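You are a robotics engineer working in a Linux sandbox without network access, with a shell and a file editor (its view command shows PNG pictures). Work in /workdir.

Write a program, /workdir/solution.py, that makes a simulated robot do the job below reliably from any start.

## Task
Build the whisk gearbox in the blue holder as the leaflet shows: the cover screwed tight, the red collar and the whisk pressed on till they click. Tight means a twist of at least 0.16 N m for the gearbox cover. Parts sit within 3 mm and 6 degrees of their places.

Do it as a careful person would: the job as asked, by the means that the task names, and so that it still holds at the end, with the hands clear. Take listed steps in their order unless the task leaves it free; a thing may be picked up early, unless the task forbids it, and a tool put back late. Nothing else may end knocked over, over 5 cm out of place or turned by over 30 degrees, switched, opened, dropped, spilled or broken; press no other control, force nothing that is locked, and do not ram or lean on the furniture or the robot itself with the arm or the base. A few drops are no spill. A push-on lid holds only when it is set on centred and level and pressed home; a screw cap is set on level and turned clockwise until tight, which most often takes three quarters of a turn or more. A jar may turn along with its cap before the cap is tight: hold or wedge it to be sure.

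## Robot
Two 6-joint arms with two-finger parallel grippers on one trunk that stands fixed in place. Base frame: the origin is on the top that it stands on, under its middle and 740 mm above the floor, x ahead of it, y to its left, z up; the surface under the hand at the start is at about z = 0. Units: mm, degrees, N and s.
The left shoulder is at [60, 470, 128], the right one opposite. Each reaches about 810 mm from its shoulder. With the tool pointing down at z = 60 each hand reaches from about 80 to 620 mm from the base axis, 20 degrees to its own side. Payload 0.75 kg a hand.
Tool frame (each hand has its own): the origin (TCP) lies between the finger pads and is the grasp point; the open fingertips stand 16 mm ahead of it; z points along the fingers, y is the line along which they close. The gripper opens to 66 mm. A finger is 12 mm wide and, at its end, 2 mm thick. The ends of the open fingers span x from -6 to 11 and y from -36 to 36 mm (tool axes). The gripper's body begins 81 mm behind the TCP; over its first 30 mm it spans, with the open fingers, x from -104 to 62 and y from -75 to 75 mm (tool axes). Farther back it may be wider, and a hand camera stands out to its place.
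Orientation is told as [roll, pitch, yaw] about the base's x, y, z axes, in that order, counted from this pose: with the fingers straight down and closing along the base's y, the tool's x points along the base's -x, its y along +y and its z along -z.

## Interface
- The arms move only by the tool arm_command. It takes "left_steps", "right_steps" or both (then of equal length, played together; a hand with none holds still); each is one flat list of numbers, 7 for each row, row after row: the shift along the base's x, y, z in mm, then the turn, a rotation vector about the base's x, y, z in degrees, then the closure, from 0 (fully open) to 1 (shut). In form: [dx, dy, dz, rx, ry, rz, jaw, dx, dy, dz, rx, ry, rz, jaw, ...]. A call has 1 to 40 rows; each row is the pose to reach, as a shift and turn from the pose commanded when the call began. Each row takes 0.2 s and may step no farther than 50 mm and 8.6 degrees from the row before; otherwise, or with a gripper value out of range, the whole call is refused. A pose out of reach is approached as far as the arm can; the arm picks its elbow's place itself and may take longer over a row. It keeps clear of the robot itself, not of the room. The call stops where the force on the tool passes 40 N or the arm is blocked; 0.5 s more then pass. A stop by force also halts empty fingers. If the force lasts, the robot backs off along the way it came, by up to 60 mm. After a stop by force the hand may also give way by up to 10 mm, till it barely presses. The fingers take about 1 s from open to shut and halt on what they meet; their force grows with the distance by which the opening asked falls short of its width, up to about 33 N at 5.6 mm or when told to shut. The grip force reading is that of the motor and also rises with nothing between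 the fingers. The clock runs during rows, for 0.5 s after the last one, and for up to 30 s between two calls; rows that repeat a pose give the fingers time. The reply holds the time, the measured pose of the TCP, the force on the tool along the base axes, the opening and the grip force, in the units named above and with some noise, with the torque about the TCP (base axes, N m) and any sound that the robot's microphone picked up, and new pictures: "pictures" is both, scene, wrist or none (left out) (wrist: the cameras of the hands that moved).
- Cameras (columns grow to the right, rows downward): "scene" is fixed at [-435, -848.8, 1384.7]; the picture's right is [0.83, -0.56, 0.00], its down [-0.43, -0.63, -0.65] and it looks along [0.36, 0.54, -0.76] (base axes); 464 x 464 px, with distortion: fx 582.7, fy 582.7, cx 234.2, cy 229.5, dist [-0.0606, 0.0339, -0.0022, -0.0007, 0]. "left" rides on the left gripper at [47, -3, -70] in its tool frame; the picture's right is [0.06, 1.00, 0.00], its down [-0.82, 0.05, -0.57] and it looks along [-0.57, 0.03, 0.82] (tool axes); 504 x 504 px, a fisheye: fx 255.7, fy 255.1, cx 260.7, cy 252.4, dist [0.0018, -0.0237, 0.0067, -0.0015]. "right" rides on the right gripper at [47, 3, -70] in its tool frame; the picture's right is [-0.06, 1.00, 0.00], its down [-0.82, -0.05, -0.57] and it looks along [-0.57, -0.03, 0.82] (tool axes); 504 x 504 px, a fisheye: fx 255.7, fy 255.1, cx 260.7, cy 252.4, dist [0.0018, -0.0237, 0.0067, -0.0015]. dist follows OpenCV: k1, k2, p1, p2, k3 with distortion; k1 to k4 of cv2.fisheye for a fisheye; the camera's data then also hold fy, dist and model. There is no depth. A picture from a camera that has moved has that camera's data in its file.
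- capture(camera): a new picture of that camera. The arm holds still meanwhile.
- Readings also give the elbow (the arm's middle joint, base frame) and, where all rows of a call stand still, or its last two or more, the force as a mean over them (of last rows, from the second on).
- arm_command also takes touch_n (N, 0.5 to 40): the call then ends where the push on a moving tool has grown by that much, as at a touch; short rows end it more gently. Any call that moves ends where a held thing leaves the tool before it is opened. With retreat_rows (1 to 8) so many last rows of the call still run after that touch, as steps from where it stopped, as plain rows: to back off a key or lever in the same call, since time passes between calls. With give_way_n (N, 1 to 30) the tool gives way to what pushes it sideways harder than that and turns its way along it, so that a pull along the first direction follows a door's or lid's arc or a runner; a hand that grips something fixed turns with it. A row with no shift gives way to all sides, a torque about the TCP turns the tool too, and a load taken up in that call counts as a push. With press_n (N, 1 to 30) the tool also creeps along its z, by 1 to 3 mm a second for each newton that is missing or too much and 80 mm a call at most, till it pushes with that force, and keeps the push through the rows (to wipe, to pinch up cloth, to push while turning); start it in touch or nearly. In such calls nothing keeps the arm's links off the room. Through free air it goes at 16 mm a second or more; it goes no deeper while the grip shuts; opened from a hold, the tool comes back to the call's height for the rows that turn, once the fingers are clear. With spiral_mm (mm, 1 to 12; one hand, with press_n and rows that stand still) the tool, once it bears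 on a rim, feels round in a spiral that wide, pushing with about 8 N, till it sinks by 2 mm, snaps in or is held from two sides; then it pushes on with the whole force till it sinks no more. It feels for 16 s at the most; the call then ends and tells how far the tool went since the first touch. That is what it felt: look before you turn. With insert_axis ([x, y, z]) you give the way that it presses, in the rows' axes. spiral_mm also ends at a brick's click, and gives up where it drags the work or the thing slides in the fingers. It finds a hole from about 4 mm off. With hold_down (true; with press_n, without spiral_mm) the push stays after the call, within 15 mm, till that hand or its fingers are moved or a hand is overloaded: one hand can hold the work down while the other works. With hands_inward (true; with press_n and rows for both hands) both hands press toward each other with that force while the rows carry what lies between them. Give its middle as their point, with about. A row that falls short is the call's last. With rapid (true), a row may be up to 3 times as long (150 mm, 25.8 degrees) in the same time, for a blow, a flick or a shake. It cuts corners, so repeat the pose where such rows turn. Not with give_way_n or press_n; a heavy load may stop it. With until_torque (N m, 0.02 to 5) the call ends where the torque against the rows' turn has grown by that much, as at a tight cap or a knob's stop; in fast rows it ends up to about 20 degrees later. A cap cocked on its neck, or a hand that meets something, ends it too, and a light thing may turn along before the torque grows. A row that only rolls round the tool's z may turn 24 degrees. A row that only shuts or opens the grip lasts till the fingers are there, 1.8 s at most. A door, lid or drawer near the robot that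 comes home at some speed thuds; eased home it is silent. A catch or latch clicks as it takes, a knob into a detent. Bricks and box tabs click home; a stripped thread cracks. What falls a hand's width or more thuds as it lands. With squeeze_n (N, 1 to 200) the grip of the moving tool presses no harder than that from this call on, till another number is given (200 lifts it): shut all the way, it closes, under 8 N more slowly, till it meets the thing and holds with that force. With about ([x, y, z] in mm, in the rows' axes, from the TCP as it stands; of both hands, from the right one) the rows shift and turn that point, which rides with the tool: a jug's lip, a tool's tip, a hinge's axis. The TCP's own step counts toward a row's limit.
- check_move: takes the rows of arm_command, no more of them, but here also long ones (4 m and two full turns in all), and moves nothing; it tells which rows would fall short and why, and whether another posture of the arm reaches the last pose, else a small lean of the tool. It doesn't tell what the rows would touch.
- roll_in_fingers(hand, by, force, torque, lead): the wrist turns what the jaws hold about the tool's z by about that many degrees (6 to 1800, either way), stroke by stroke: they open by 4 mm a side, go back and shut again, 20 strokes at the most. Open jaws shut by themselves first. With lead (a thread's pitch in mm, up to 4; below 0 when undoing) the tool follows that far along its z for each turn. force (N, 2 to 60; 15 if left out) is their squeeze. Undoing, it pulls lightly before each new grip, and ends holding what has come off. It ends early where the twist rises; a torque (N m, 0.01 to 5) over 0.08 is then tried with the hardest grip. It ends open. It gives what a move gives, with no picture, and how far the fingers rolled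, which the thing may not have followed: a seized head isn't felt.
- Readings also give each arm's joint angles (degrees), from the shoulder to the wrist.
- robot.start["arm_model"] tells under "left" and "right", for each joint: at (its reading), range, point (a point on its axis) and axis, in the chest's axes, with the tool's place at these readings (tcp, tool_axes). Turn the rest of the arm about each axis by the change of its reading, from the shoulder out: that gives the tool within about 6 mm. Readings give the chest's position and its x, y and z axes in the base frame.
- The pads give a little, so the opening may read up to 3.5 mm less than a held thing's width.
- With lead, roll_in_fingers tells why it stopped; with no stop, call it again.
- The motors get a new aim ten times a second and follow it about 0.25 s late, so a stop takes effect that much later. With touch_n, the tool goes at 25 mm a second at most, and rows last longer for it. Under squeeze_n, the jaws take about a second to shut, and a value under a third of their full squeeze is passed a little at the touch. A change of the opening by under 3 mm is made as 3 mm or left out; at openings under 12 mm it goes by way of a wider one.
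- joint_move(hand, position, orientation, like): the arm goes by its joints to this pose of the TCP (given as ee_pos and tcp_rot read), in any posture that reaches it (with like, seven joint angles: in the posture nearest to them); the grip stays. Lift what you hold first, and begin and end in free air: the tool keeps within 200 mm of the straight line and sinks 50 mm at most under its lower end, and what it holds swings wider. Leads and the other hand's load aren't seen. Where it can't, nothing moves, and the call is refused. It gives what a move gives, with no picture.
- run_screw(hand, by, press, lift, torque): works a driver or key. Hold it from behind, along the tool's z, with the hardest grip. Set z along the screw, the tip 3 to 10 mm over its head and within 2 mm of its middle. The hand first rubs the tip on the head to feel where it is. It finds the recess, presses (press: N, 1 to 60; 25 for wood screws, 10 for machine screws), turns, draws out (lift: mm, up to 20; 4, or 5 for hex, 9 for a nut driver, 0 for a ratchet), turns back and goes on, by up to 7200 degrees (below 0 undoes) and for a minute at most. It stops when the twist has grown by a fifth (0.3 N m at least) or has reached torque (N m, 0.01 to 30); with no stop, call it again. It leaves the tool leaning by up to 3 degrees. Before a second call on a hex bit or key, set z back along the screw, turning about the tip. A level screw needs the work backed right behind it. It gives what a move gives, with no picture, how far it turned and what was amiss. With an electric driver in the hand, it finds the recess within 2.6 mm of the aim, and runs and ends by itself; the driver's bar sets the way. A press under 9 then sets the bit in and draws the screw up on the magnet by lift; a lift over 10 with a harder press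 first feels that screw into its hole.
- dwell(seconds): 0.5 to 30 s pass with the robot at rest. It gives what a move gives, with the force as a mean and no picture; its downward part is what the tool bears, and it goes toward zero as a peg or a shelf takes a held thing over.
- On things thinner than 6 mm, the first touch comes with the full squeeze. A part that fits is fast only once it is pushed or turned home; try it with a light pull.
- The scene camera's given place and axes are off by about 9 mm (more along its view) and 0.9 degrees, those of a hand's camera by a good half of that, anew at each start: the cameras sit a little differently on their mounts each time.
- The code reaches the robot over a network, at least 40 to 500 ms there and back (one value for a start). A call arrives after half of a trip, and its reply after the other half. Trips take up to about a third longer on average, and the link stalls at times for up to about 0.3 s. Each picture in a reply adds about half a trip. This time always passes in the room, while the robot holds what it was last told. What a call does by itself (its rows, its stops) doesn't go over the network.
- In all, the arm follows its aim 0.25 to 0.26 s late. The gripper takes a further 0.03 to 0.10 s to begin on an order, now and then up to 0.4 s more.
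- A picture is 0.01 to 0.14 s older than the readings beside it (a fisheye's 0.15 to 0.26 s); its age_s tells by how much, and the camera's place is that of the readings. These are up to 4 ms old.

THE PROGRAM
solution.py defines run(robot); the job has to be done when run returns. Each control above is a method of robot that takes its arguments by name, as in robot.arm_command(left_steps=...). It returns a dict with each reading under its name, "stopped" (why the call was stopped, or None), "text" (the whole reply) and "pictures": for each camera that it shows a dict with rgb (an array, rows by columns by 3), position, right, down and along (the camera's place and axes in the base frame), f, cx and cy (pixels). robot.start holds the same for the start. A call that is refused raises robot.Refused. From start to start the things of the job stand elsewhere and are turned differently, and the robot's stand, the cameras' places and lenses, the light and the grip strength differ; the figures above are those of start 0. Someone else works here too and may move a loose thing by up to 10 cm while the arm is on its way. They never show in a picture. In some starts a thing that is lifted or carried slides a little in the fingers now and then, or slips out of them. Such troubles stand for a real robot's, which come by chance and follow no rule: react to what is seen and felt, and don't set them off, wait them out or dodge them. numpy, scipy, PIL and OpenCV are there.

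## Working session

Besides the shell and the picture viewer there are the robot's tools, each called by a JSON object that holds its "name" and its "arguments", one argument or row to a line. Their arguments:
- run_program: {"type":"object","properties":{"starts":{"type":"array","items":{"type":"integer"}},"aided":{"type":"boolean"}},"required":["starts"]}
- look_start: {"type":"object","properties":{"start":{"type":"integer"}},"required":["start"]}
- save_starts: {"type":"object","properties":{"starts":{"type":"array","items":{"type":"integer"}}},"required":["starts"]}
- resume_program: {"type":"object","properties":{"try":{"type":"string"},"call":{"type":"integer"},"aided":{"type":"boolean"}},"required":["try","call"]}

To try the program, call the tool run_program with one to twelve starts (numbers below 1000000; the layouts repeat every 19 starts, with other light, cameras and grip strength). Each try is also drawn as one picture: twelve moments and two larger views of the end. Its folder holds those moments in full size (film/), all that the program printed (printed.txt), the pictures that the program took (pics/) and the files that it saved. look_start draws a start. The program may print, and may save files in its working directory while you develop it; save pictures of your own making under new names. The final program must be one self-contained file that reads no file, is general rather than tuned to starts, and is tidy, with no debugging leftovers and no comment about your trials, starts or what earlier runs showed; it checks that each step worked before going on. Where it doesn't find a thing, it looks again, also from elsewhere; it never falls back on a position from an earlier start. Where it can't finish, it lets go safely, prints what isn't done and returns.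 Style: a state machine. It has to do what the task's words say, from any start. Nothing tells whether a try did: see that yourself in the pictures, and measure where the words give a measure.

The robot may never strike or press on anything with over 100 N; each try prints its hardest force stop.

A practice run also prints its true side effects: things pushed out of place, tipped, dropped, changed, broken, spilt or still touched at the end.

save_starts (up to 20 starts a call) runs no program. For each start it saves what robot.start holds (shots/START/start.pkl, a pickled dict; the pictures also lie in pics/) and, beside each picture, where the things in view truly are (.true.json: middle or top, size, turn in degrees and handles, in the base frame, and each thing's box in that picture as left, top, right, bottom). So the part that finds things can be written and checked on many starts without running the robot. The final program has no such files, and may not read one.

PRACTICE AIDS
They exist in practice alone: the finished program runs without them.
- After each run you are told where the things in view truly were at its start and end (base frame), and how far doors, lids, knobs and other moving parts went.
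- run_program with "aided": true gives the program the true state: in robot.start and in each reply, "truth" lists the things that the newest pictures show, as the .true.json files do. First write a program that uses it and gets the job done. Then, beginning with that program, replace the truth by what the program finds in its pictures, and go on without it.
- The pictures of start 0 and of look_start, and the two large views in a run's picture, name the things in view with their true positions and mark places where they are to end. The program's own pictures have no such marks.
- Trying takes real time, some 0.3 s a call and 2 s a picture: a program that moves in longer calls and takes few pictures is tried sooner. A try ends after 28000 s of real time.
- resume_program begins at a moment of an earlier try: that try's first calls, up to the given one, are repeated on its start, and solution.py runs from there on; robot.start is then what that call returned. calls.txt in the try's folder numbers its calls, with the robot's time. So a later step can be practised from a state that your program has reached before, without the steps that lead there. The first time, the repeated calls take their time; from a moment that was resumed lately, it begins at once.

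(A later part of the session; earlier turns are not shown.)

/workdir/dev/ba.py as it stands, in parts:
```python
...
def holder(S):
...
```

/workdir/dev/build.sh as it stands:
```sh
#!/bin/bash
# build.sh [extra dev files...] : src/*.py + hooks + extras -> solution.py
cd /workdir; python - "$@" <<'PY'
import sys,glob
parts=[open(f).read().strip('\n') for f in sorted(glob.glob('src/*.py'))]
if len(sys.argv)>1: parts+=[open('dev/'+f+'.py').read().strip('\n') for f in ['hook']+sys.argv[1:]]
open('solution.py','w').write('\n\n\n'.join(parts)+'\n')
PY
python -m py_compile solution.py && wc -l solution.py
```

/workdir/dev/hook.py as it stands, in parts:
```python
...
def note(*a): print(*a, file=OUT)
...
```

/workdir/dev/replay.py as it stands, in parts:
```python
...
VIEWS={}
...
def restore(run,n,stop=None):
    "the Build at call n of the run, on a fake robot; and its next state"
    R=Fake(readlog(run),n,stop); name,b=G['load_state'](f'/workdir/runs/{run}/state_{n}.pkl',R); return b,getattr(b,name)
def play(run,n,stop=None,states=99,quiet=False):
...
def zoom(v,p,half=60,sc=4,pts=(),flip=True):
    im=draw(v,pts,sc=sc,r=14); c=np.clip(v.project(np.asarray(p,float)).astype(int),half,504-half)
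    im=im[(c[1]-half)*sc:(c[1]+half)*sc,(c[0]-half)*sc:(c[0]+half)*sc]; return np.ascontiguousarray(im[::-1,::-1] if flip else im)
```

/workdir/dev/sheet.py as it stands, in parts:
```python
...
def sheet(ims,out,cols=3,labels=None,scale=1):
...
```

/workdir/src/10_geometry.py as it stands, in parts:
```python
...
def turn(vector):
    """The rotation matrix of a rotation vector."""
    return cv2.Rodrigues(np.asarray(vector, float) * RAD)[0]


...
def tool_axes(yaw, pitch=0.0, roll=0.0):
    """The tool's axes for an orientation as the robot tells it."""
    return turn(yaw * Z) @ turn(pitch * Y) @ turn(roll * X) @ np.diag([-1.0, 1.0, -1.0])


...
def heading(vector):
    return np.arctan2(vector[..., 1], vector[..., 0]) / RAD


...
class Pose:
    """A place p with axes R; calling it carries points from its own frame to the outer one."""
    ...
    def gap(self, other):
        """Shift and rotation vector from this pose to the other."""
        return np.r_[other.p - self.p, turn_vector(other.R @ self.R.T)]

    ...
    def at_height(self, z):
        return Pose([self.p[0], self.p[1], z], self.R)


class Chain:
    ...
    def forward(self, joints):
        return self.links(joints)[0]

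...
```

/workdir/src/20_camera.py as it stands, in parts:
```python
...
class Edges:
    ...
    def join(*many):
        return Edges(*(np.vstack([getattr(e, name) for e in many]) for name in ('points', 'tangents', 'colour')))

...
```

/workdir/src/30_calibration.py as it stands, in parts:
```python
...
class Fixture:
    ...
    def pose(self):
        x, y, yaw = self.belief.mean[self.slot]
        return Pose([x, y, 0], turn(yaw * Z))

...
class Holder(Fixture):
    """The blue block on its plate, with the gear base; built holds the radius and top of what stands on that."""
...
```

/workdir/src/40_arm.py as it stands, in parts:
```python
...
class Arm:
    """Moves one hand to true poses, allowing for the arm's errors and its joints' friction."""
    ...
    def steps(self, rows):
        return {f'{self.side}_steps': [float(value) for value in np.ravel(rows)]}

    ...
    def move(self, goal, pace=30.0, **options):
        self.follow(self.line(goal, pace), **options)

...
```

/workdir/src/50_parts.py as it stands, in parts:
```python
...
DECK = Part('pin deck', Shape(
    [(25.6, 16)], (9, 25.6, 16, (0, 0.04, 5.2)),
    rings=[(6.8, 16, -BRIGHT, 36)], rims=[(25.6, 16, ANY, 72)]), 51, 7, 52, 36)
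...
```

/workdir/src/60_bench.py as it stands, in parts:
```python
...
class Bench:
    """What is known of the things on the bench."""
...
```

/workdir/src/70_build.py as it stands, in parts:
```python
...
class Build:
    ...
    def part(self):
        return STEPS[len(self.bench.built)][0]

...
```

```bash
cd /workdir && cat runs/017_start0/out.txt | cut -c1-250; for s in 5 16; do tail -n 9 runs/017_start$s/out.txt | cut -c1-250; done
```

```text
  20 t  62.8 survey     brass pinion r op 66.0 F[-3.9 -9.6 -2. ]  TRUE[438.0, 190.0, 9.0] z[0.0, 18.0] tilt0 yaw21.0 
     cpu 46
  24 t  86.6 approach   brass pinion l op 30.0 F[ 0.8 -1.4  4.4] at[445.1 181.5   0. ] lean24 presence0.84 TRUE[438.0, 190.0, 9.0] z[0.0, 18.0] tilt0 yaw21.0 
  27 t  91.8 grasp      brass pinion l op  9.9 F[-3.8  2.8  3. ] at[445.1 181.1   0. ] lean24 held[10.  -0.1 28.2] fit1.00 presence0.88 TRUE[439.0, 190.0, 9.0] z[0.0, 18.0] tilt0 yaw19.0 
  29 t  96.8 carry      brass pinion l op  9.9 F[-0.1 -0.7  3. ] miss[-1.2  0.1 17.4] held[10.  -0.1 28.2] tilt0.5  TRUE[249.0, 9.0, 62.0] z[53.0, 71.0] tilt0 yaw-41.0 
  33 t 102.1 aim        brass pinion l op  9.9 F[-3.   5.7  1. ] miss[-0.2  1.7  0.6] held[10.4  0.  27.6] tilt0.5 fit1.00 TRUE[251.0, 10.0, 44.0] z[35.0, 53.0] tilt1 yaw-41.0 
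  34 t 103.7 land       brass pinion l op  9.9 F[-0.5 -1.8  4.1] miss[-0.4  0.2 -4. ] held[10.4  0.  27.6] tilt0.2  TRUE[250.0, 9.0, 40.0] z[31.0, 49.0] tilt3 yaw-42.0 
  37 t 108.6 release    brass pinion l op 17.2 F[ 3.6 -7.9 -2.3] local[ 0.  -0.3 27. ] fit0.69 presence0.97 TRUE[250.0, 10.0, 36.0] z[27.0, 45.0] tilt0 yaw-44.0 
  39 t 113.1 approach   white planet l op 31.0 F[ 0.4 -1.   3.7] at[248.  168.3   4. ] lean0 presence0.98 TRUE[240.0, 174.0, 9.0] z[4.0, 13.0] tilt0 yaw-83.0 
  43 t 119.5 grasp      white planet l op 11.9 F[-2.4  4.1  1.3] at[248.1 168.4   4. ] lean0 held[ 3.5  0.  18.1] fit1.00 presence0.92 TRUE[241.0, 174.0, 9.0] z[4.0, 13.0] tilt0 yaw-83.0 
  45 t 124.7 carry      white planet l op 11.9 F[ 0.9 -1.3  3.2] miss[ 0.4  0.5 14.9] held[ 3.5  0.  18.1] tilt0.6  TRUE[263.0, 11.0, 66.0] z[61.0, 70.0] tilt1 yaw-9.0 
  46 t 126.5 aim        white planet l op 11.9 F[ 1.6 -1.8  2.9] miss[0.2 0.4 4.9] held[ 3.5  0.  18.3] tilt0.2 fit1.00 TRUE[262.0, 10.0, 56.0] z[51.0, 60.0] tilt1 yaw-8.0 
  48 t 130.8 land       white planet l op 11.9 F[-0.5  1.2  8.7] miss[  0.8  -0.2 -10.6] held[ 3.5  0.  18.3] tilt0.1  TRUE[263.0, 10.0, 40.0] z[36.0, 45.0] tilt0 yaw-8.0 
  51 t 135.7 release    white planet l op 21.8 F[ 0.3 -1.9 -3.6] local[13.  -0.1 36. ] fit1.00 presence0.98 TRUE[263.0, 10.0, 41.0] z[36.0, 45.0] tilt0 yaw-8.0 
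  53 t 141.4 approach   white planet l op 31.0 F[ 0.9 -0.6  3.8] at[244.2 232.7   4. ] lean12 presence0.96 TRUE[233.0, 239.0, 9.0] z[4.0, 13.0] tilt0 yaw-83.0 
  56 t 147.0 grasp      white planet l op 11.9 F[-0.6 -0.2  5.3] at[244.  232.7   4. ] lean12 held[ 4.4  0.  20. ] fit1.00 presence0.95 TRUE[233.0, 239.0, 9.0] z[4.0, 13.0] tilt0 yaw-83.0 
  58 t 151.6 carry      white planet l op 11.9 F[ 0.9 -0.7  3.2] miss[ 0.2  0.8 15.5] held[ 4.4  0.  20. ] tilt0.2  TRUE[244.0, 22.0, 67.0] z[62.0, 71.0] tilt0 yaw-99.0 
  60 t 154.5 aim        white planet l op 11.9 F[ 4.  -8.5 -0.8] miss[0.  0.1 1.9] held[ 4.3  0.  20.2] tilt0.1 fit1.00 TRUE[243.0, 23.0, 54.0] z[49.0, 58.0] tilt0 yaw-99.0 
  62 t 158.3 land       white planet l op 11.9 F[-1.7  3.3  6.9] miss[  0.   -0.3 -11.1] held[ 4.3  0.  20.2] tilt0.1  TRUE[243.0, 22.0, 40.0] z[36.0, 45.0] tilt0 yaw-100.0 
  65 t 163.3 release    white planet l op 21.8 F[ 0.7 -1.4 -5.3] local[-6.6 11.6 36. ] fit1.00 presence0.91 TRUE[243.0, 22.0, 41.0] z[36.0, 45.0] tilt0 yaw-100.0 
  67 t 168.8 approach   white planet l op 30.7 F[ 1.  -0.5  3.4] at[237.1 297.9   4. ] lean0 presence0.97 TRUE[225.0, 304.0, 9.0] z[4.0, 13.0] tilt0 yaw-83.0 
  70 t 174.2 grasp      white planet l op 11.9 F[ 0.1 -1.6  3.2] at[237.2 297.8   4. ] lean0 held[ 3.8  0.1 18.2] fit1.00 presence0.98 TRUE[225.0, 304.0, 9.0] z[4.0, 13.0] tilt0 yaw-83.0 
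  72 t 179.8 carry      white planet l op 11.9 F[ 0.8 -1.8  3.2] miss[ 0.8  0.9 14.2] held[ 3.8  0.1 18.2] tilt0.7  TRUE[244.0, 0.0, 66.0] z[62.0, 71.0] tilt1 yaw-174.0 
  75 t 184.0 aim        white planet l op 11.9 F[-3.2  8.8  1.1] miss[ 0.5  1.5 -1.3] held[ 3.8  0.1 18.3] tilt0.4 fit1.00 TRUE[244.0, 1.0, 50.0] z[46.0, 55.0] tilt1 yaw-174.0 
  77 t 187.4 land       white planet l op 11.9 F[  4.3 -12.9  -1. ] miss[  0.1  -0.8 -11.4] held[ 3.8  0.1 18.3] tilt0.1  TRUE[244.0, -1.0, 41.0] z[36.0, 45.0] tilt0 yaw-172.0 
  80 t 192.4 release    white planet l op 21.8 F[ 0.1 -2.2 -5.7] local[ -5.9 -10.9  36. ] fit0.83 presence0.89 TRUE[244.0, -1.0, 41.0] z[36.0, 45.0] tilt0 yaw-172.0 
  84 t 201.4 approach   yellow bell  r op 63.0 F[0.7 0.6 4.4] at[ 128.2 -211.     4. ] lean0 presence0.94 TRUE[124.0, -207.0, 17.0] z[4.0, 30.0] tilt0 yaw-64.0 
  87 t 207.0 grasp      yellow bell  r op 44.2 F[1.1 0.6 6.3] at[ 127.9 -210.8    4.1] lean0 held[ 4.7 -0.1 21.6] fit1.00 presence0.92 TRUE[126.0, -208.0, 17.0] z[4.0, 30.0] tilt0 yaw-64.0 
  89 t 212.0 carry      yellow bell  r op 44.2 F[0.  0.9 2.5] miss[-1.2  0.  14.2] held[ 4.7 -0.1 21.6] tilt0.6  TRUE[248.0, 10.0, 74.0] z[61.0, 87.0] tilt1 yaw-65.0 
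  90 t 213.8 aim        yellow bell  r op 44.2 F[0.3 0.9 4.3] miss[-0.  -0.1  4.7] held[ 4.7 -0.3 21.4] tilt0.3 fit1.00 TRUE[250.0, 10.0, 64.0] z[51.0, 77.0] tilt1 yaw-65.0 
  92 t 218.1 land       yellow bell  r op 44.2 F[ 1.8  3.4 13.7] miss[-0.2  0.8 -9.9] held[ 4.7 -0.3 21.4] tilt0.3  TRUE[249.0, 11.0, 49.0] z[36.0, 62.0] tilt0 yaw-65.0 
  95 t 223.3 release    yellow bell  r op 54.1 F[ 2.4  6.6 -2.4] local[-0.3  0.8 36.1] fit0.92 presence0.97 TRUE[249.0, 11.0, 49.0] z[36.0, 62.0] tilt0 yaw-65.0 
  97 t 230.3 approach   pin deck     r op 66.0 F[0.  0.5 5.2] at[ 170.7 -301.6    4. ] lean0 presence0.83 TRUE[168.0, -297.0, 17.0] z[4.0, 30.0] tilt0 yaw-64.0 
 100 t 235.7 grasp      pin deck     r op 50.8 F[-2.3 -4.2  4.4] at[ 170.3 -301.2    4.1] lean0 held[ 3.  0. 23.] fit0.81 presence0.89 TRUE[168.0, -297.0, 17.0] z[4.0, 30.0] tilt0 yaw-64.0 
 102 t 241.5 carry      pin deck     r op 50.8 F[1.  1.1 3.3] miss[ 0.2 -0.3 13.9] held[ 3.  0. 23.] tilt0.6  TRUE[249.0, 10.0, 80.0] z[67.0, 94.0] tilt1 yaw-83.0 
 104 t 244.6 aim        pin deck     r op 50.8 F[-1.  -1.9  1.8] miss[-0.1  0.2  0.5] held[ 3.6 -0.3 22.2] tilt0.5 fit0.62 TRUE[249.0, 10.0, 65.0] z[52.0, 79.0] tilt1 yaw-87.0 
 106 t 248.8 land       pin deck     r op 50.8 F[ 2.4  3.8 11.3] miss[  0.3   0.1 -15.8] held[ 3.6 -0.3 22.2] tilt0.1  TRUE[250.0, 10.0, 49.0] z[36.0, 62.0] tilt0 yaw-87.0 
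 109 t 253.8 release    pin deck     r op 59.7 F[ 1.1  3.  -5.7] local[ 0.3  0.  36.1] fit0.56 presence0.40 TRUE[250.0, 10.0, 49.0] z[36.0, 62.0] tilt0 yaw-87.0 
 113 t 262.4 approach   black planet l op 31.4 F[ 0.4 -0.7  2.8] at[311.2 174.    4. ] lean0 presence0.52 TRUE[302.0, 182.0, 9.0] z[4.0, 13.0] tilt0 yaw-83.0 
 116 t 267.8 grasp      black planet l op 12.2 F[-3.1  2.4  3. ] at[311.2 174.1   4. ] lean0 held[ 3.3 -0.  17.7] fit1.00 presence0.52 TRUE[301.0, 181.0, 9.0] z[4.0, 13.0] tilt0 yaw-80.0 
 118 t 272.6 carry      black planet l op 11.9 F[ 0.2 -1.4  2.8] miss[-0.5 -0.6 16.6] held[ 3.3 -0.  17.7] tilt0.7  TRUE[263.0, 12.0, 83.0] z[79.0, 88.0] tilt1 yaw-27.0 
 123 t 278.9 aim        black planet l op 11.9 F[-4.7 10.5 -0.5] miss[-0.5  0.4  0.1] held[ 3.  -0.  17.8] tilt0.4 fit1.00 TRUE[262.0, 13.0, 67.0] z[62.0, 71.0] tilt0 yaw-27.0 
 125 t 282.6 land       black planet l op 11.6 F[ 4.  -9.1  6.1] miss[  0.8  -1.1 -10.1] held[ 3.  -0.  17.8] tilt0.2  TRUE[263.0, 11.0, 57.0] z[52.0, 62.0] tilt0 yaw-34.0 
 128 t 287.7 release    black planet l op 21.8 F[ 1.2 -2.  -3.4] local[11.8 -1.6 52. ] fit0.38 presence0.26 TRUE[263.0, 11.0, 57.0] z[53.0, 62.0] tilt0 yaw-34.0 
 130 t 293.4 approach   black planet l op 30.7 F[-0.3 -0.4  3.9] at[305.1 239.3   4. ] lean12 presence0.48 TRUE[294.0, 246.0, 9.0] z[4.0, 13.0] tilt0 yaw-83.0 
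 133 t 298.8 grasp      black planet l op 11.6 F[-0.4  1.   4.9] at[305.3 239.    4. ] lean12 held[ 4.4  0.  19.1] fit1.00 presence0.44 TRUE[294.0, 246.0, 9.0] z[4.0, 13.0] tilt0 yaw-90.0 
 135 t 303.6 carry      black planet l op 11.6 F[ 0.8 -1.4  4.2] miss[-0.9  0.9 15.3] held[ 4.4  0.  19.1] tilt0.1  TRUE[241.0, 21.0, 82.0] z[78.0, 87.0] tilt0 yaw-97.0 
 137 t 306.6 aim        black planet l op 11.6 F[ 2.6 -8.8 -1.1] miss[-0.1  0.1  1.4] held[ 4.2  0.  19.4] tilt0.2 fit1.00 TRUE[241.0, 21.0, 69.0] z[64.0, 73.0] tilt0 yaw-96.0 
 138 t 308.8 land       black planet l op 11.6 F[ 0.3 -0.2 14. ] miss[ 1.  -3.3 -0.6] held[ 4.2  0.  19.4] tilt0.9  TRUE[243.0, 17.0, 67.0] z[62.0, 71.0] tilt0 yaw-96.0 
 139 t 310.8 lift_again black planet l op 11.6 F[ 0.7 -1.1 -6.3] miss[ 0.3  0.1 15.4] held[ 4.2  0.  19.4] tilt0.3  TRUE[242.0, 21.0, 83.0] z[78.0, 88.0] tilt1 yaw-96.0 
 143 t 315.9 aim        black planet l op 11.6 F[ 1.7 -3.7 -1.1] miss[0.4 0.3 2.8] held[ 3.9 -0.  19.7] tilt0.1 fit1.00 TRUE[242.0, 21.0, 70.0] z[66.0, 75.0] tilt1 yaw-96.0 
 144 t 318.3 land       black planet l op 11.6 F[ 0.3 -1.3 15.3] miss[ 1.4 -3.3 -1.3] held[ 3.9 -0.  19.7] tilt1.1  TRUE[243.0, 18.0, 67.0] z[62.0, 71.0] tilt2 yaw-96.0 
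 145 t 320.3 lift_again black planet l op 11.6 F[ 0.  -1.2 -5.4] miss[-0.9  0.1 15. ] held[ 3.9 -0.  19.7] tilt0.2  TRUE[241.0, 21.0, 83.0] z[78.0, 88.0] tilt4 yaw-96.0 
 147 t 323.3 aim        black planet l op 11.6 F[ 0.9 -1.9  2.3] miss[-0.2  0.5  1.5] held[ 3.5 -0.  20. ] tilt0.1 fit1.00 TRUE[241.0, 22.0, 69.0] z[64.0, 74.0] tilt4 yaw-96.0 
 148 t 325.5 land       black planet l op 11.6 F[-1.2  1.3 14.3] miss[ 1.6 -2.8 -1.5] held[ 3.5 -0.  20. ] tilt0.9  TRUE[243.0, 19.0, 67.0] z[62.0, 71.0] tilt3 yaw-96.0 
 149 t 327.4 lift_again black planet l op 11.6 F[ 2.5 -4.6 -2. ] miss[-0.  -0.5 17.6] held[ 3.5 -0.  20. ] tilt0.1  TRUE[241.0, 21.0, 86.0] z[81.0, 91.0] tilt4 yaw-96.0 
 152 t 331.7 aim        black planet l op 11.6 F[ 4.4 -9.4 -2.3] miss[-0.5  0.1  0.5] held[ 3.4 -0.  20.2] tilt0.2 fit1.00 TRUE[241.0, 22.0, 69.0] z[64.0, 74.0] tilt4 yaw-96.0 
 153 t 333.9 land       black planet l op 11.6 F[-1.2  0.2 16. ] miss[ 1.3 -2.3 -1.7] held[ 3.4 -0.  20.2] tilt0.9  TRUE[242.0, 19.0, 67.0] z[62.0, 72.0] tilt3 yaw-96.0 
 154 t 335.9 lift_again black planet l op 11.6 F[ 0.8 -3.4 -4.1] miss[ 0.4  0.  15.3] held[ 3.4 -0.  20.2] tilt0.5  TRUE[242.0, 22.0, 84.0] z[79.0, 89.0] tilt4 yaw-96.0 
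 156 t 338.9 aim        black planet l op 11.6 F[ 0.3 -0.4  3.5] miss[0.5 0.2 2.7] held[ 3.2 -0.  20.5] tilt0.2 fit1.00 TRUE[242.0, 22.0, 71.0] z[66.0, 76.0] tilt4 yaw-96.0 
 157 t 341.3 land       black planet l op 11.6 F[ 0.2 -0.1 15. ] miss[ 1.5 -1.7 -1.9] held[ 3.2 -0.  20.5] tilt0.7  TRUE[243.0, 20.0, 67.0] z[62.0, 72.0] tilt3 yaw-96.0 
 158 t 343.4 lift_again black planet l op 11.6 F[ 0.3 -1.6 -4.7] miss[-1.  -0.3 15.9] held[ 3.2 -0.  20.5] tilt0.2  TRUE[240.0, 22.0, 85.0] z[80.0, 90.0] tilt4 yaw-96.0 
 160 t 346.6 aim        black planet l op 11.6 F[ 0.1 -0.7  3.2] miss[0.3 0.5 3. ] held[ 3.  -0.  20.8] tilt0.1 fit1.00 TRUE[241.0, 23.0, 72.0] z[67.0, 77.0] tilt4 yaw-96.0 
 161 t 349.0 land       black planet l op 11.6 F[ 0.5  0.  15.8] miss[ 1.8 -2.  -2.1] held[ 3.  -0.  20.8] tilt0.8  TRUE[243.0, 20.0, 67.0] z[62.0, 72.0] tilt3 yaw-96.0 
161 TROUBLE in lift_again the part does not go on
  54 t 135.5 land       white planet l op 11.9 F[ 2.  -4.8 13.6] miss[  0.8   0.1 -10.9] held[ 4.7  0.  17.7] tilt0.1  TRUE[263.0, 10.0, 40.0] z[36.0, 45.0] tilt0 yaw3.0 
  57 t 140.2 release    white planet l op 21.7 F[ 1.4 -1.4 -4.9] local[13.  -0.3 36. ] fit1.00 presence0.97 TRUE[263.0, 10.0, 41.0] z[36.0, 45.0] tilt0 yaw3.0 
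  59 t 146.2 approach   white planet l op 30.8 F[0.  0.  3.9] at[120.6 225.1   4. ] lean12 presence0.97 TRUE[119.0, 224.0, 9.0] z[4.0, 13.0] tilt0 yaw-72.0 
  63 t 152.6 grasp      white planet l op 11.9 F[-1.   3.9  0.5] at[120.8 225.1   4. ] lean12 held[ 5.3 -0.1 19.4] fit1.00 presence0.98 TRUE[120.0, 224.0, 9.0] z[4.0, 13.0] tilt0 yaw-76.0 
  65 t 157.2 carry      white planet l op 11.9 F[-0.7 -0.3  2.2] miss[ 2.4  0.7 15. ] held[ 5.3 -0.1 19.4] tilt0.8  TRUE[245.0, 22.0, 67.0] z[62.0, 72.0] tilt1 yaw-60.0 
  67 t 160.4 aim        white planet l op 11.9 F[ 0.2 -1.1  4.3] miss[0.1 0.7 1.3] held[ 5.4 -0.1 19.3] tilt0.3 fit1.00 TRUE[243.0, 23.0, 54.0] z[49.0, 58.0] tilt1 yaw-60.0 
  69 t 164.1 land       white planet l op 11.9 F[ 0.7 -0.4  6.3] miss[  0.1  -0.8 -11.4] held[ 5.4 -0.1 19.3] tilt0.3  TRUE[243.0, 22.0, 41.0] z[36.0, 45.0] tilt1 yaw-60.0 
  72 t 169.2 release    white planet l op 21.7 F[ 1.9 -3.3 -4.8] local[-7.1 11.1 36. ] fit0.88 presence0.86 TRUE[243.0, 22.0, 41.0] z[36.0, 45.0] tilt0 yaw-60.0 
84 TROUBLE in approach no arm can get there
     cpu 46
  25 t  87.3 approach   brass pinion l op 30.0 F[-5.1  7.5  1.8] at[358.4   6.3   0.1] lean24 presence0.97 TRUE[361.0, 7.0, 9.0] z[0.0, 18.0] tilt0 yaw-162.0 
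  28 t  92.8 grasp      brass pinion l op 10.1 F[-2.3  4.8  1.6] at[358.5   6.3   0.1] lean24 held[11.5  0.5 26. ] fit0.68 presence0.97 TRUE[362.0, 7.0, 9.0] z[0.0, 18.0] tilt3 yaw-162.0 
  30 t  97.2 carry      brass pinion l op 10.1 F[ 0.1 -1.7  3.8] miss[-2.1  0.2 16.2] held[11.5  0.5 26. ] tilt0.2  TRUE[248.0, -90.0, 62.0] z[53.0, 71.0] tilt3 yaw-162.0 
  33 t 101.9 aim        brass pinion l op 10.1 F[-3.9 11.7  1.3] miss[0.1 0.9 0.5] held[11.6  0.3 25.4] tilt0.3 fit0.40 TRUE[250.0, -91.0, 44.0] z[35.0, 53.0] tilt3 yaw-162.0 
  34 t 103.6 land       brass pinion l op 10.1 F[ 1.7 -2.2  9.2] miss[ 0.7 -1.5  0.4] held[11.6  0.3 25.4] tilt0.5  TRUE[251.0, -92.0, 44.0] z[34.0, 54.0] tilt7 yaw-163.0 
  37 t 109.9 release    brass pinion l op 17.2 F[  3.6 -11.7  -2. ] local[-0.  -0.4 27. ] fit0.33 presence0.98 TRUE[250.0, -91.0, 36.0] z[27.0, 45.0] tilt0 yaw-168.0 
  41 t 119.4 approach   white planet r op 30.0 F[1.  1.8 4.2] at[ 219.3 -144.3    6. ] lean12 presence0.21 TRUE[149.0, 132.0, 9.0] z[4.0, 13.0] tilt0 yaw-99.0 
41 TROUBLE in search not found
```

```bash
cd /workdir && cat > /tmp/t.py <<'E'
import sys; sys.path.insert(0,'/workdir/dev')
from replay import *
b=play('017_start0',97,139,quiet=True)
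print(sorted(VIEWS)); deck=[t for t in b.bench.built if t.part is DECK][0]; print(heading(deck.local.R[:,0]),deck.local.p, heading(b.bench.holder.pose.R[:,0]))
c=b.bench.holder.pose([0,0,55]); pins=deck.pose(Holder.PINS+26*Z)
ims=[zoom(VIEWS[n],c,75,3,pins) for n in sorted(VIEWS) if n in (102,103,106,109,118,119,128,135,136)]
sheet(ims,'v/a.png',3,[n for n in sorted(VIEWS) if n in (102,103,106,109,118,119,128,135,136)])
E
python /tmp/t.py
```

```text
[98, 100, 102, 103, 105, 106, 109, 113, 114, 116, 118, 119, 124, 125, 128, 130, 131, 133, 135, 136, 138, 139]
8.999999999999998 [ 0.3  0.  36.1] -0.835744923496322
```

View /workdir/v/a.png

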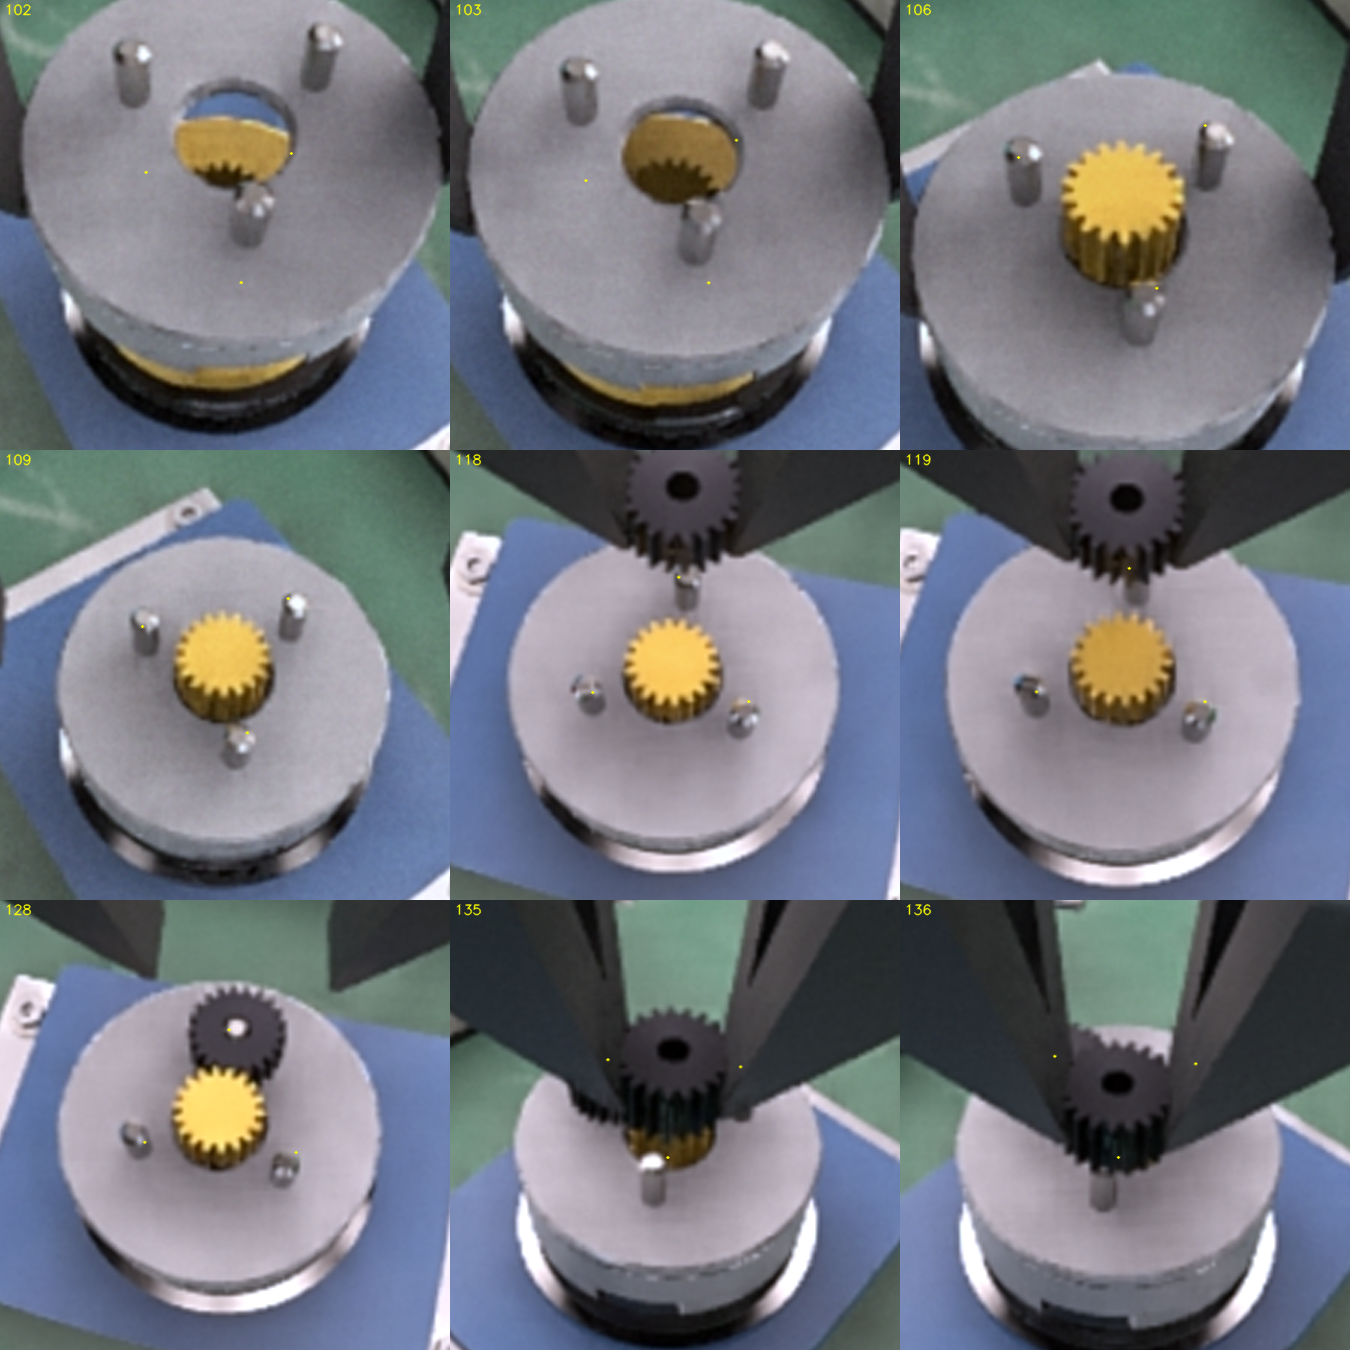

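```bash
cd /workdir && cat > /tmp/t.py <<'E'
import sys; sys.path.insert(0,'/workdir/dev')
from replay import *
cf=Arm.can_follow
def spy(self,poses):
    r=cf(self,poses); p=poses[-1]; print(self.side,len(poses),p.p,'yaw',round(heading(p.R[:,1])-90),'lean',round(np.degrees(np.arccos(-p.R[2,2]))),'z',p.R[:,2].round(2),self.robot.L[self.robot.n][2]['text'][:420].replace('\n',' / ')); return r
Arm.can_follow=spy
b=play('017_start5',72,quiet=True)
for t in b.bench.loose: print(t.part.name,t.pose.p,round(t.score,2))
b,_=restore('017_start16',21)
for t in b.bench.loose: print(t.part.name,t.pose.p,round(t.score,2))
E
python /tmp/t.py
```

```text
left 17 [ 97.8 283.2  22.1] yaw -75 lean 0 z [ 0.  0. -1.] left hand would fall short: row 11, 12, 13, 14, 15, 16, 17 (row 11: the arm would meet the robot's body; short by 11.0 mm and 1.0 degrees; no clear posture reaches the last pose from here; it does with the tool turned by [-3.0, 15.0, 0.0] degrees about the base axes)
left 17 [ 98.8 283.6  22.1] yaw -60 lean 0 z [ 0.  0. -1.] left hand would fall short: row 11, 12, 13, 14, 15, 16, 17 (row 11: the arm would meet the robot's body; short by 7.0 mm and 0.0 degrees; no clear posture reaches the last pose from here; it does with the tool turned by [-7.0, 13.0, 0.0] degrees about the base axes)
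left 17 [ 96.7 283.1  22.1] yaw -90 lean 0 z [ 0.  0. -1.] left hand would fall short: row 11, 12, 13, 14, 15, 16, 17 (row 11: the arm would meet the robot's body; short by 16.0 mm and 2.0 degrees; no clear posture reaches the last pose from here; it does with the tool turned by [0.0, 15.0, 0.0] degrees about the base axes)
left 17 [ 95.6 283.2  22.1] yaw -105 lean 0 z [ 0.  0. -1.] left hand would fall short: row 11, 12, 13, 14, 15, 16, 17 (row 11: the arm would meet the robot's body; short by 20.0 mm and 3.0 degrees; no clear posture reaches the last pose from here; it does with the tool turned by [4.0, 14.0, 0.0] degrees about the base axes)
left 22 [ 99.6 284.3  22.1] yaw -45 lean 0 z [ 0.  0. -1.] left hand would fall short: row 15, 16, 17, 18, 19, 20, 21, 22 (row 15: the arm would meet the robot's body; short by 23.0 mm and 1.0 degrees; no clear posture reaches the last pose from here; it does with the tool turned by [-10.0, 11.0, 0.0] degrees about the base axes)
left 22 [ 94.7 283.6  22.1] yaw -120 lean 0 z [ 0.  0. -1.] left hand would fall short: row 14, 15, 16, 17, 18, 19, 20, 21, 22 (row 14: the arm would meet the robot's body; short by 28.0 mm and 6.0 degrees; no clear posture reaches the last pose from here; it does with the tool turned by [8.0, 13.0, 0.0] degrees about the base axes)
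left 26 [ 93.2 285.1  22.1] yaw -150 lean 0 z [ 0.  0. -1.] left hand would fall short: row 16, 17, 18, 19, 20, 21, 22, 23, 24, 25, 26 (row 16: the arm would meet the robot's body; short by 5.0 mm and 2.0 degrees; no clear posture reaches the last pose from here; it does with the tool turned by [13.0, 7.0, 0.0] degrees about the base axes)
left 17 [100.8 287.2  22.1] yaw 0 lean 0 z [ 0.  0. -1.] left hand would fall short: row 12, 13, 14, 15, 16, 17 (row 12: the arm would meet the robot's body; short by 27.0 mm and 5.0 degrees; no clear posture reaches the last pose from here; it does with the tool turned by [0.0, 15.0, 0.0] degrees about the base axes)
left 22 [100.7 286.1  22.1] yaw -15 lean 0 z [ 0.  0. -1.] left hand would fall short: row 15, 16, 17, 18, 19, 20, 21, 22 (row 15: the arm would meet the robot's body; short by 19.0 mm and 3.0 degrees; no clear posture reaches the last pose from here; it does with the tool turned by [-7.0, 13.0, 0.0] degrees about the base axes)
left 23 [ 92.7 286.1  22.1] yaw -165 lean 0 z [ 0.  0. -1.] left hand would fall short: row 15, 16, 17, 18, 19, 20, 21, 22, 23 (row 15: the arm would meet the robot's body; short by 6.0 mm and 2.0 degrees; no clear posture reaches the last pose from here; it does with the tool turned by [-4.0, 15.0, 0.0] degrees about the base axes)
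left 22 [100.3 285.1  22.1] yaw -30 lean 0 z [ 0.  0. -1.] left hand would fall short: row 15, 16, 17, 18, 19, 20, 21, 22 (row 15: the arm would meet the robot's body; short by 21.0 mm and 2.0 degrees; no clear posture reaches the last pose from here; it does with the tool turned by [-13.0, 8.0, 0.0] degrees about the base axes)
left 17 [100.7 288.2  22.1] yaw 15 lean 0 z [ 0.  0. -1.] left hand would fall short: row 12, 13, 14, 15, 16, 17 (row 12: the arm would meet the robot's body; short by 3.0 mm and 1.0 degrees; no clear posture reaches the last pose from here; it does with the tool turned by [-3.0, 15.0, 0.0] degrees about the base axes)
trouble no arm can get there
nose collar [255.9 201.6   4. ] 0.99
yellow bell gear [ 191.  -181.4    4. ] 0.96
gearbox cover [ 250.4 -304.4    4. ] 0.95
white planet gear [ 96.7 287.2   4. ] 0.94
spindle bearing [235.2 263.7   4. ] 0.93
black planet gear [175.4 248.1   4. ] 0.88
spindle gear [ 280.8 -210.8    4. ] 0.88
brass bush [214.6 325.6   4. ] 0.87
black planet gear [197.9 184.    4. ] 0.85
black planet gear [156.  307.2   4. ] 0.81
pin deck [ 160.6 -276.9    4. ] 0.73
wire whisk [396.5 -91.   28. ] 0.53
nose collar [267.3 111.9   4. ] 0.99
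white planet gear [166.8 259.1   4. ] 0.92
yellow bell gear [ 208.1 -304.9    4. ] 0.92
gearbox cover [ 326.4 -374.4    4. ] 0.91
brass pinion [358.6   6.7   0. ] 0.91
black planet gear [227.1 249.8   4. ] 0.89
white planet gear [146.7 129.5   4. ] 0.84
black planet gear [208.  119.7   4. ] 0.83
black planet gear [220.2 182.6   4. ] 0.83
brass bush [289.5 239.5   4. ] 0.77
pin deck [ 236.1 -400.9    4. ] 0.72
spindle bearing [279.4 175.1   4. ] 0.7
white planet gear [ 219.3 -144.3    6. ] 0.69
wire whisk [ 388.1 -178.5   27.9] 0.53
```

View /workdir/runs/017_start5/film.png

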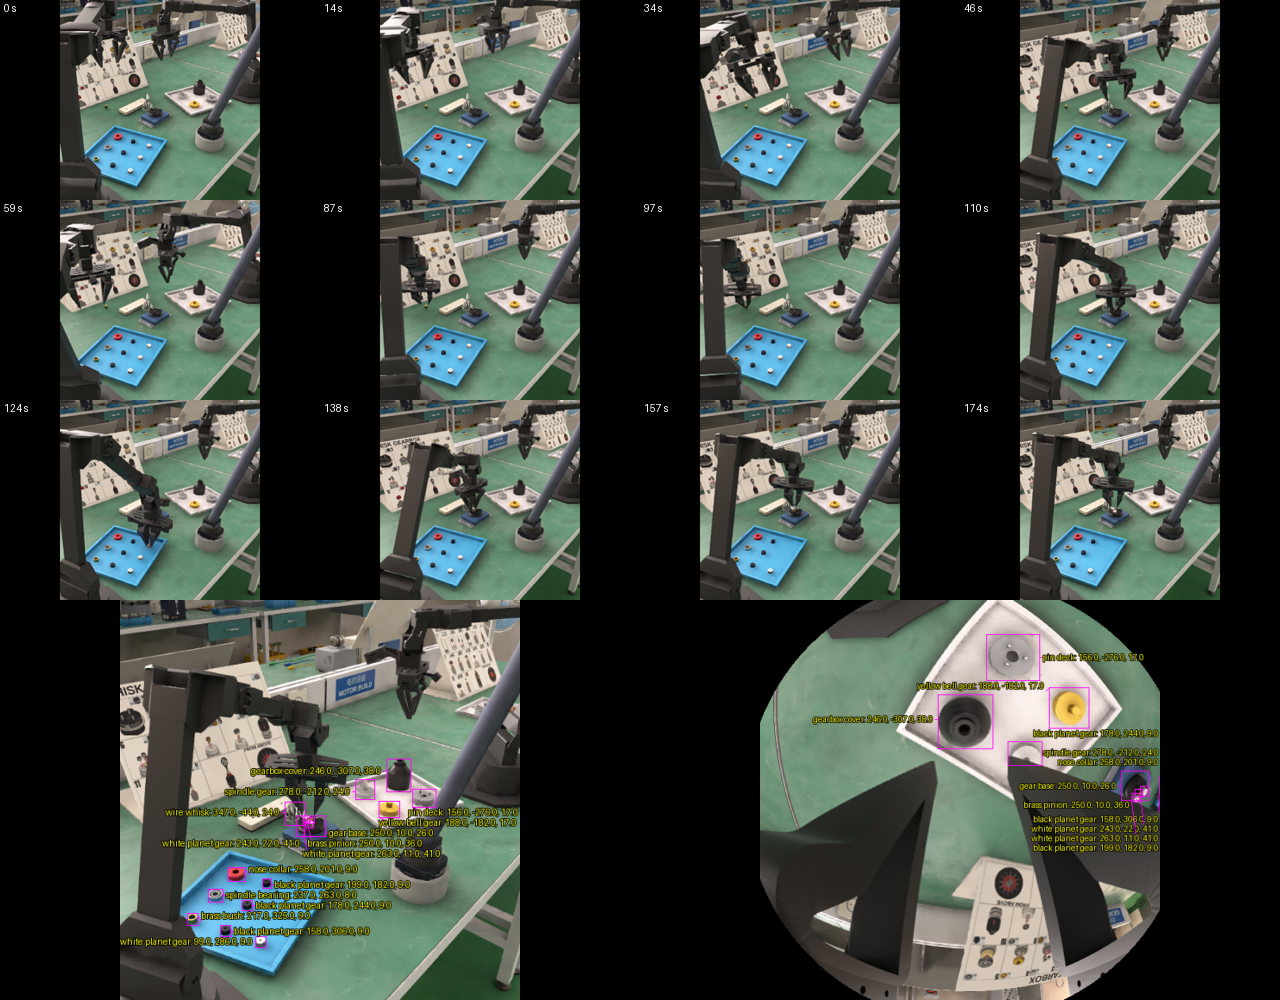

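```bash
cd /workdir && cat > dev/x5.py <<'E'
def run(robot):
    B = Bench(); a = Arm(robot, 'left', B); r = Arm(robot, 'right', B); r.move(r.home)
    a.move(Pose([230, 250, 90], tool_axes(-40)))
    origin = a.chain.forward(a.aims); data = {}
    def ok(p):
        t = robot.check_move(**a.steps([[*origin.gap(p), 0]]))['text']
        return '.' if 'fall short' not in t else 'B' if 'body' in t else 'x'
    for z, yaw, tilt in ((22, -70, (0, 0)), (22, 0, (0, 0)), (22, -70, (0, 20)), (22, -70, (-20, 0)), (22, -70, (20, 0)), (100, -70, (0, 0))):
        note(z, yaw, tilt)
        for x in range(180, -41, -20):
            note(f'{x:4d} ' + ' '.join(ok(Pose([x, y, z], turn([*tilt, 0]) @ tool_axes(yaw))) for y in range(400, 59, -40)))
E
dev/build.sh x5; python - <<'E'
import json,glob
for n in range(19):
    T=[]
    for f in glob.glob(f'/workdir/shots/{n}/pics/*.true.json'):
        for t in json.load(open(f))['things']:
            c=tuple(t['centre'][:2])
            if c[0]<135 and (t['name'],c) not in T: T.append((t['name'],c))
    print(n,[(a[:9],int(c[0]),int(c[1])) for a,c in T])
E
```

```text
1540 solution.py
0 [('yellow be', 124, -207)]
1 [('white pla', 108, 250), ('white pla', 73, 196), ('black pla', 125, 162)]
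2 []
3 []
4 []
5 [('white pla', 99, 286), ('white pla', 119, 224)]
6 []
7 [('wire whis', 126, 12)]
8 [('brass pin', 123, -81), ('wire whis', 21, -205)]
9 [('pin deck', 122, -257)]
10 []
11 [('brass pin', 108, -7)]
12 []
13 []
14 []
15 [('white pla', 116, 265), ('white pla', 128, 201)]
16 []
17 [('brass pin', -4, 233)]
18 [('yellow be', 114, -176), ('pin deck', 92, -274)]
```

{"name": "run_program", "arguments": {
  "starts": [5]
}}

```text
start 5: the program ran to its end; ended at 38 s after 650 calls; force stops 0; side effects: none; picture: runs/018_start5/film.png
truly, at the start (base frame, mm): brass pinion middle [461.0, 98.0, 9.0], turned 29.0 degrees; yellow bell gear middle [188.0, -182.0, 17.0], turned -109.0 degrees; pin deck middle [156.0, -276.0, 17.0], turned -109.0 degrees; spindle gear middle [278.0, -212.0, 24.0], turned -109.0 degrees; brass bush middle [217.0, 325.0, 9.0], turned -72.0 degrees; spindle bearing middle [237.0, 263.0, 8.0], turned -72.0 degrees; white planet gear middle [99.0, 286.0, 9.0], turned -72.0 degrees; black planet gear middle [158.0, 306.0, 9.0], turned -72.0 degrees; white planet gear middle [119.0, 224.0, 9.0], turned -72.0 degrees; black planet gear middle [178.0, 244.0, 9.0], turned -72.0 degrees; white planet gear middle [140.0, 163.0, 9.0], turned -72.0 degrees; black planet gear middle [199.0, 182.0, 9.0], turned -72.0 degrees; gearbox cover middle [246.0, -307.0, 38.0], turned -109.0 degrees; nose collar middle [258.0, 201.0, 9.0], turned -72.0 degrees; wire whisk middle [347.0, -44.0, 24.0], turned 61.0 degrees; gear base middle [250.0, 10.0, 26.0], turned -90.0 degrees
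truly, at the end (base frame, mm): brass pinion middle [461.0, 98.0, 9.0], turned 29.0 degrees; yellow bell gear middle [188.0, -182.0, 17.0], turned -109.0 degrees; pin deck middle [156.0, -276.0, 17.0], turned -109.0 degrees; spindle gear middle [278.0, -212.0, 24.0], turned -109.0 degrees; brass bush middle [217.0, 325.0, 9.0], turned -72.0 degrees; spindle bearing middle [237.0, 263.0, 8.0], turned -72.0 degrees; white planet gear middle [99.0, 286.0, 9.0], turned -72.0 degrees; black planet gear middle [158.0, 306.0, 9.0], turned -72.0 degrees; white planet gear middle [119.0, 224.0, 9.0], turned -72.0 degrees; black planet gear middle [178.0, 244.0, 9.0], turned -72.0 degrees; white planet gear middle [140.0, 163.0, 9.0], turned -72.0 degrees; black planet gear middle [199.0, 182.0, 9.0], turned -72.0 degrees; gearbox cover middle [246.0, -307.0, 38.0], turned -109.0 degrees; nose collar middle [258.0, 201.0, 9.0], turned -72.0 degrees; wire whisk middle [347.0, -44.0, 24.0], turned 61.0 degrees; blue gear tray middle [178.0, 244.0, 8.0], turned -72.0 degrees
```

```bash
cd /workdir && cat runs/018_start5/out.txt
```

```text
22 -70 (0, 0)
 180 B . . . . . . . .
 160 B . . . . . . . .
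 140 B . . . . . . . B
 120 B B . . . . B B B
 100 B B . B B B B B B
  80 B B B B B B B B B
  60 B B B B B B B B B
  40 B B B B B B B B B
  20 B B B B B B B B B
   0 B B B B B B B B B
 -20 B B B B B B B B B
 -40 B B B B B B B B B
22 0 (0, 0)
 180 B B . . . . . . .
 160 B B . . . . . . .
 140 B B B . . . . B B
 120 B B B . . B B B B
 100 B B B B B B B B B
  80 B B B B B B B B B
  60 B B B B B B B B B
  40 B B B B B B B B B
  20 B B B B B B B B B
   0 B B B B B B B B B
 -20 B B B B B B B B B
 -40 B B B B B B B B B
22 -70 (0, 20)
 180 B . . . . . . . .
 160 B . . . . . . . .
 140 B . . . . . . . .
 120 B . . . . . . . .
 100 B B . . . . . . .
  80 B B . . . . . . B
  60 B B . . . . B B B
  40 B B . . B B B B B
  20 B B B B B B B B B
   0 B B B B B B B B B
 -20 B B B B B B B B B
 -40 B B B B B B B B B
22 -70 (-20, 0)
 180 B B . . . . . . .
 160 B B B . . . . . .
 140 B B B . . . . . .
 120 B B B . . . . B B
 100 B B B . . B B B B
  80 B B B B B B B B B
  60 B B B B B B B B B
  40 B B B B B B B B B
  20 B B B B B B B B B
   0 B B B B B B B B B
 -20 B B B B B B B B B
 -40 B B B B B B B B B
22 -70 (20, 0)
 180 B . . . . . . . .
 160 B . . . . . . . B
 140 B . . . . . B B B
 120 B . . . B B B B B
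 100 B . B B B B B B B
  80 B B B B B B B B B
  60 B B B B B B B B B
  40 B B B B B B B B B
  20 B B B B B B B B B
   0 B B B B B B B B B
 -20 B B B B B B B B B
 -40 B B B B B B B B B
100 -70 (0, 0)
 180 . . . . . . . . .
 160 B . . . . . . . .
 140 B . . . . . . . B
 120 B . . . . . B B B
 100 B . . B B B B B B
  80 B B B B B B B B B
  60 B B B B B B B B B
  40 B B B B B B B B B
  20 B B B B B B B B B
   0 B B B B B B B B B
 -20 B B B B B B B B B
 -40 B B B B B B B B B
```

```bash
cd /workdir && cat > dev/x5.py <<'E'
def run(robot):
    B = Bench(); a = Arm(robot, 'left', B); r = Arm(robot, 'right', B); r.move(r.home)
    a.move(Pose([200, 230, 260], tool_axes(-70)))
    origin = a.chain.forward(a.aims); data = {}
    def ok(p, via=True, show=False):
        t = robot.check_move(**a.steps([[*origin.gap(q), 0] for q in ([p.at_height(260)] if via else []) + [p]]))['text']
        if show: note(t)
        return '.' if 'fall short' not in t else 'x' if 'body' not in t else 'A' if 'short: row 1' in t else 'B'
    for y in (233, 150):
        note('y', y)
        for z in range(260, 0, -30):
            note(f'{z:4d} ' + ' '.join(ok(Pose([x, y, z], tool_axes(-90))) for x in range(-100, 161, 20)))
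    for tilt in ((0, 15), (0, 30), (0, 45), (0, 60), (0, -15), (0, -30), (20, 30), (-20, 30)):
        note(tilt, ' '.join(ok(Pose([-4, 233, 28], turn([*tilt, 0]) @ tool_axes(yaw))) for yaw in range(-180, 91, 45)))
    ok(Pose([-4, 233, 28], tool_axes(-90)), show=True)
E
dev/build.sh x5
```

```text
1544 solution.py
```

{"name": "run_program", "arguments": {
  "starts": [17]
}}

```text
start 17: the program ran to its end; ended at 64 s after 311 calls; force stops 0; side effects: none; picture: runs/019_start17/film.png
truly, at the start (base frame, mm): brass pinion middle [-4.0, 233.0, 9.0], turned -126.0 degrees; yellow bell gear middle [156.0, -49.0, 17.0], turned -90.0 degrees; pin deck middle [156.0, -149.0, 17.0], turned -90.0 degrees; spindle gear middle [251.0, -48.0, 24.0], turned -90.0 degrees; brass bush middle [336.0, 412.0, 9.0], turned -90.0 degrees; spindle bearing middle [336.0, 347.0, 8.0], turned -90.0 degrees; white planet gear middle [212.0, 413.0, 9.0], turned -90.0 degrees; black planet gear middle [274.0, 413.0, 9.0], turned -90.0 degrees; white planet gear middle [212.0, 348.0, 9.0], turned -90.0 degrees; black planet gear middle [274.0, 348.0, 9.0], turned -90.0 degrees; white planet gear middle [211.0, 283.0, 9.0], turned -90.0 degrees; black planet gear middle [273.0, 283.0, 9.0], turned -90.0 degrees; gearbox cover middle [252.0, -148.0, 38.0], turned -90.0 degrees; nose collar middle [335.0, 282.0, 9.0], turned -90.0 degrees; wire whisk middle [317.0, 74.0, 15.0], turned -8.0 degrees; blue gear tray middle [274.0, 348.0, 8.0], turned -90.0 degrees
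truly, at the end (base frame, mm): brass pinion middle [-4.0, 233.0, 9.0], turned -126.0 degrees; yellow bell gear middle [156.0, -49.0, 17.0], turned -90.0 degrees; pin deck middle [156.0, -149.0, 17.0], turned -90.0 degrees; spindle gear middle [251.0, -48.0, 24.0], turned -90.0 degrees; brass bush middle [336.0, 412.0, 9.0], turned -90.0 degrees; spindle bearing middle [336.0, 347.0, 8.0], turned -90.0 degrees; white planet gear middle [212.0, 413.0, 9.0], turned -90.0 degrees; black planet gear middle [274.0, 413.0, 9.0], turned -90.0 degrees; white planet gear middle [212.0, 348.0, 9.0], turned -90.0 degrees; black planet gear middle [274.0, 348.0, 9.0], turned -90.0 degrees; white planet gear middle [211.0, 283.0, 9.0], turned -90.0 degrees; black planet gear middle [273.0, 283.0, 9.0], turned -90.0 degrees; gearbox cover middle [252.0, -148.0, 38.0], turned -90.0 degrees; nose collar middle [335.0, 282.0, 9.0], turned -90.0 degrees; wire whisk middle [317.0, 74.0, 15.0], turned -8.0 degrees; gear base middle [150.0, 110.0, 26.0], turned -90.0 degrees
```

```bash
cd /workdir && cat runs/019_start17/out.txt
```

```text
y 233
 260 A A A A A A A A A A A . . .
 230 A A A A A A A A A A A . . .
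 200 A A A A A A A A A A A . . .
 170 A A A A A A A A A A A . . .
 140 A A A A A A A A A A A . . .
 110 A A A A A A A A A A A . . .
  80 A A A A A A A A A A A . . .
  50 A A A A A A A A A A A . . .
  20 A A A A A A A A A A A . . .
y 150
 260 A A A A A A A A A A A A . .
 230 A A A A A A A A A A A A . .
 200 A A A A A A A A A A A A . .
 170 A A A A A A A A A A A A . .
 140 A A A A A A A A A A A A . .
 110 A A A A A A A A A A A A . .
  80 A A A A A A A A A A A A . .
  50 A A A A A A A A A A A A . .
  20 A A A A A A A A A A A A . .
(0, 15) A A A A A A A
(0, 30) A A A A A A A
(0, 45) . . . . . . .
(0, 60) . . . . . . .
(0, -15) A A A A A A A
(0, -30) A A A A A A A
(20, 30) A A A A A A A
(-20, 30) A A A A A A A
left hand would fall short: row 1, 2 (row 1: the arm would meet the robot's body; short by 119.0 mm and 12.0 degrees; no clear posture reaches the last pose from here)
```

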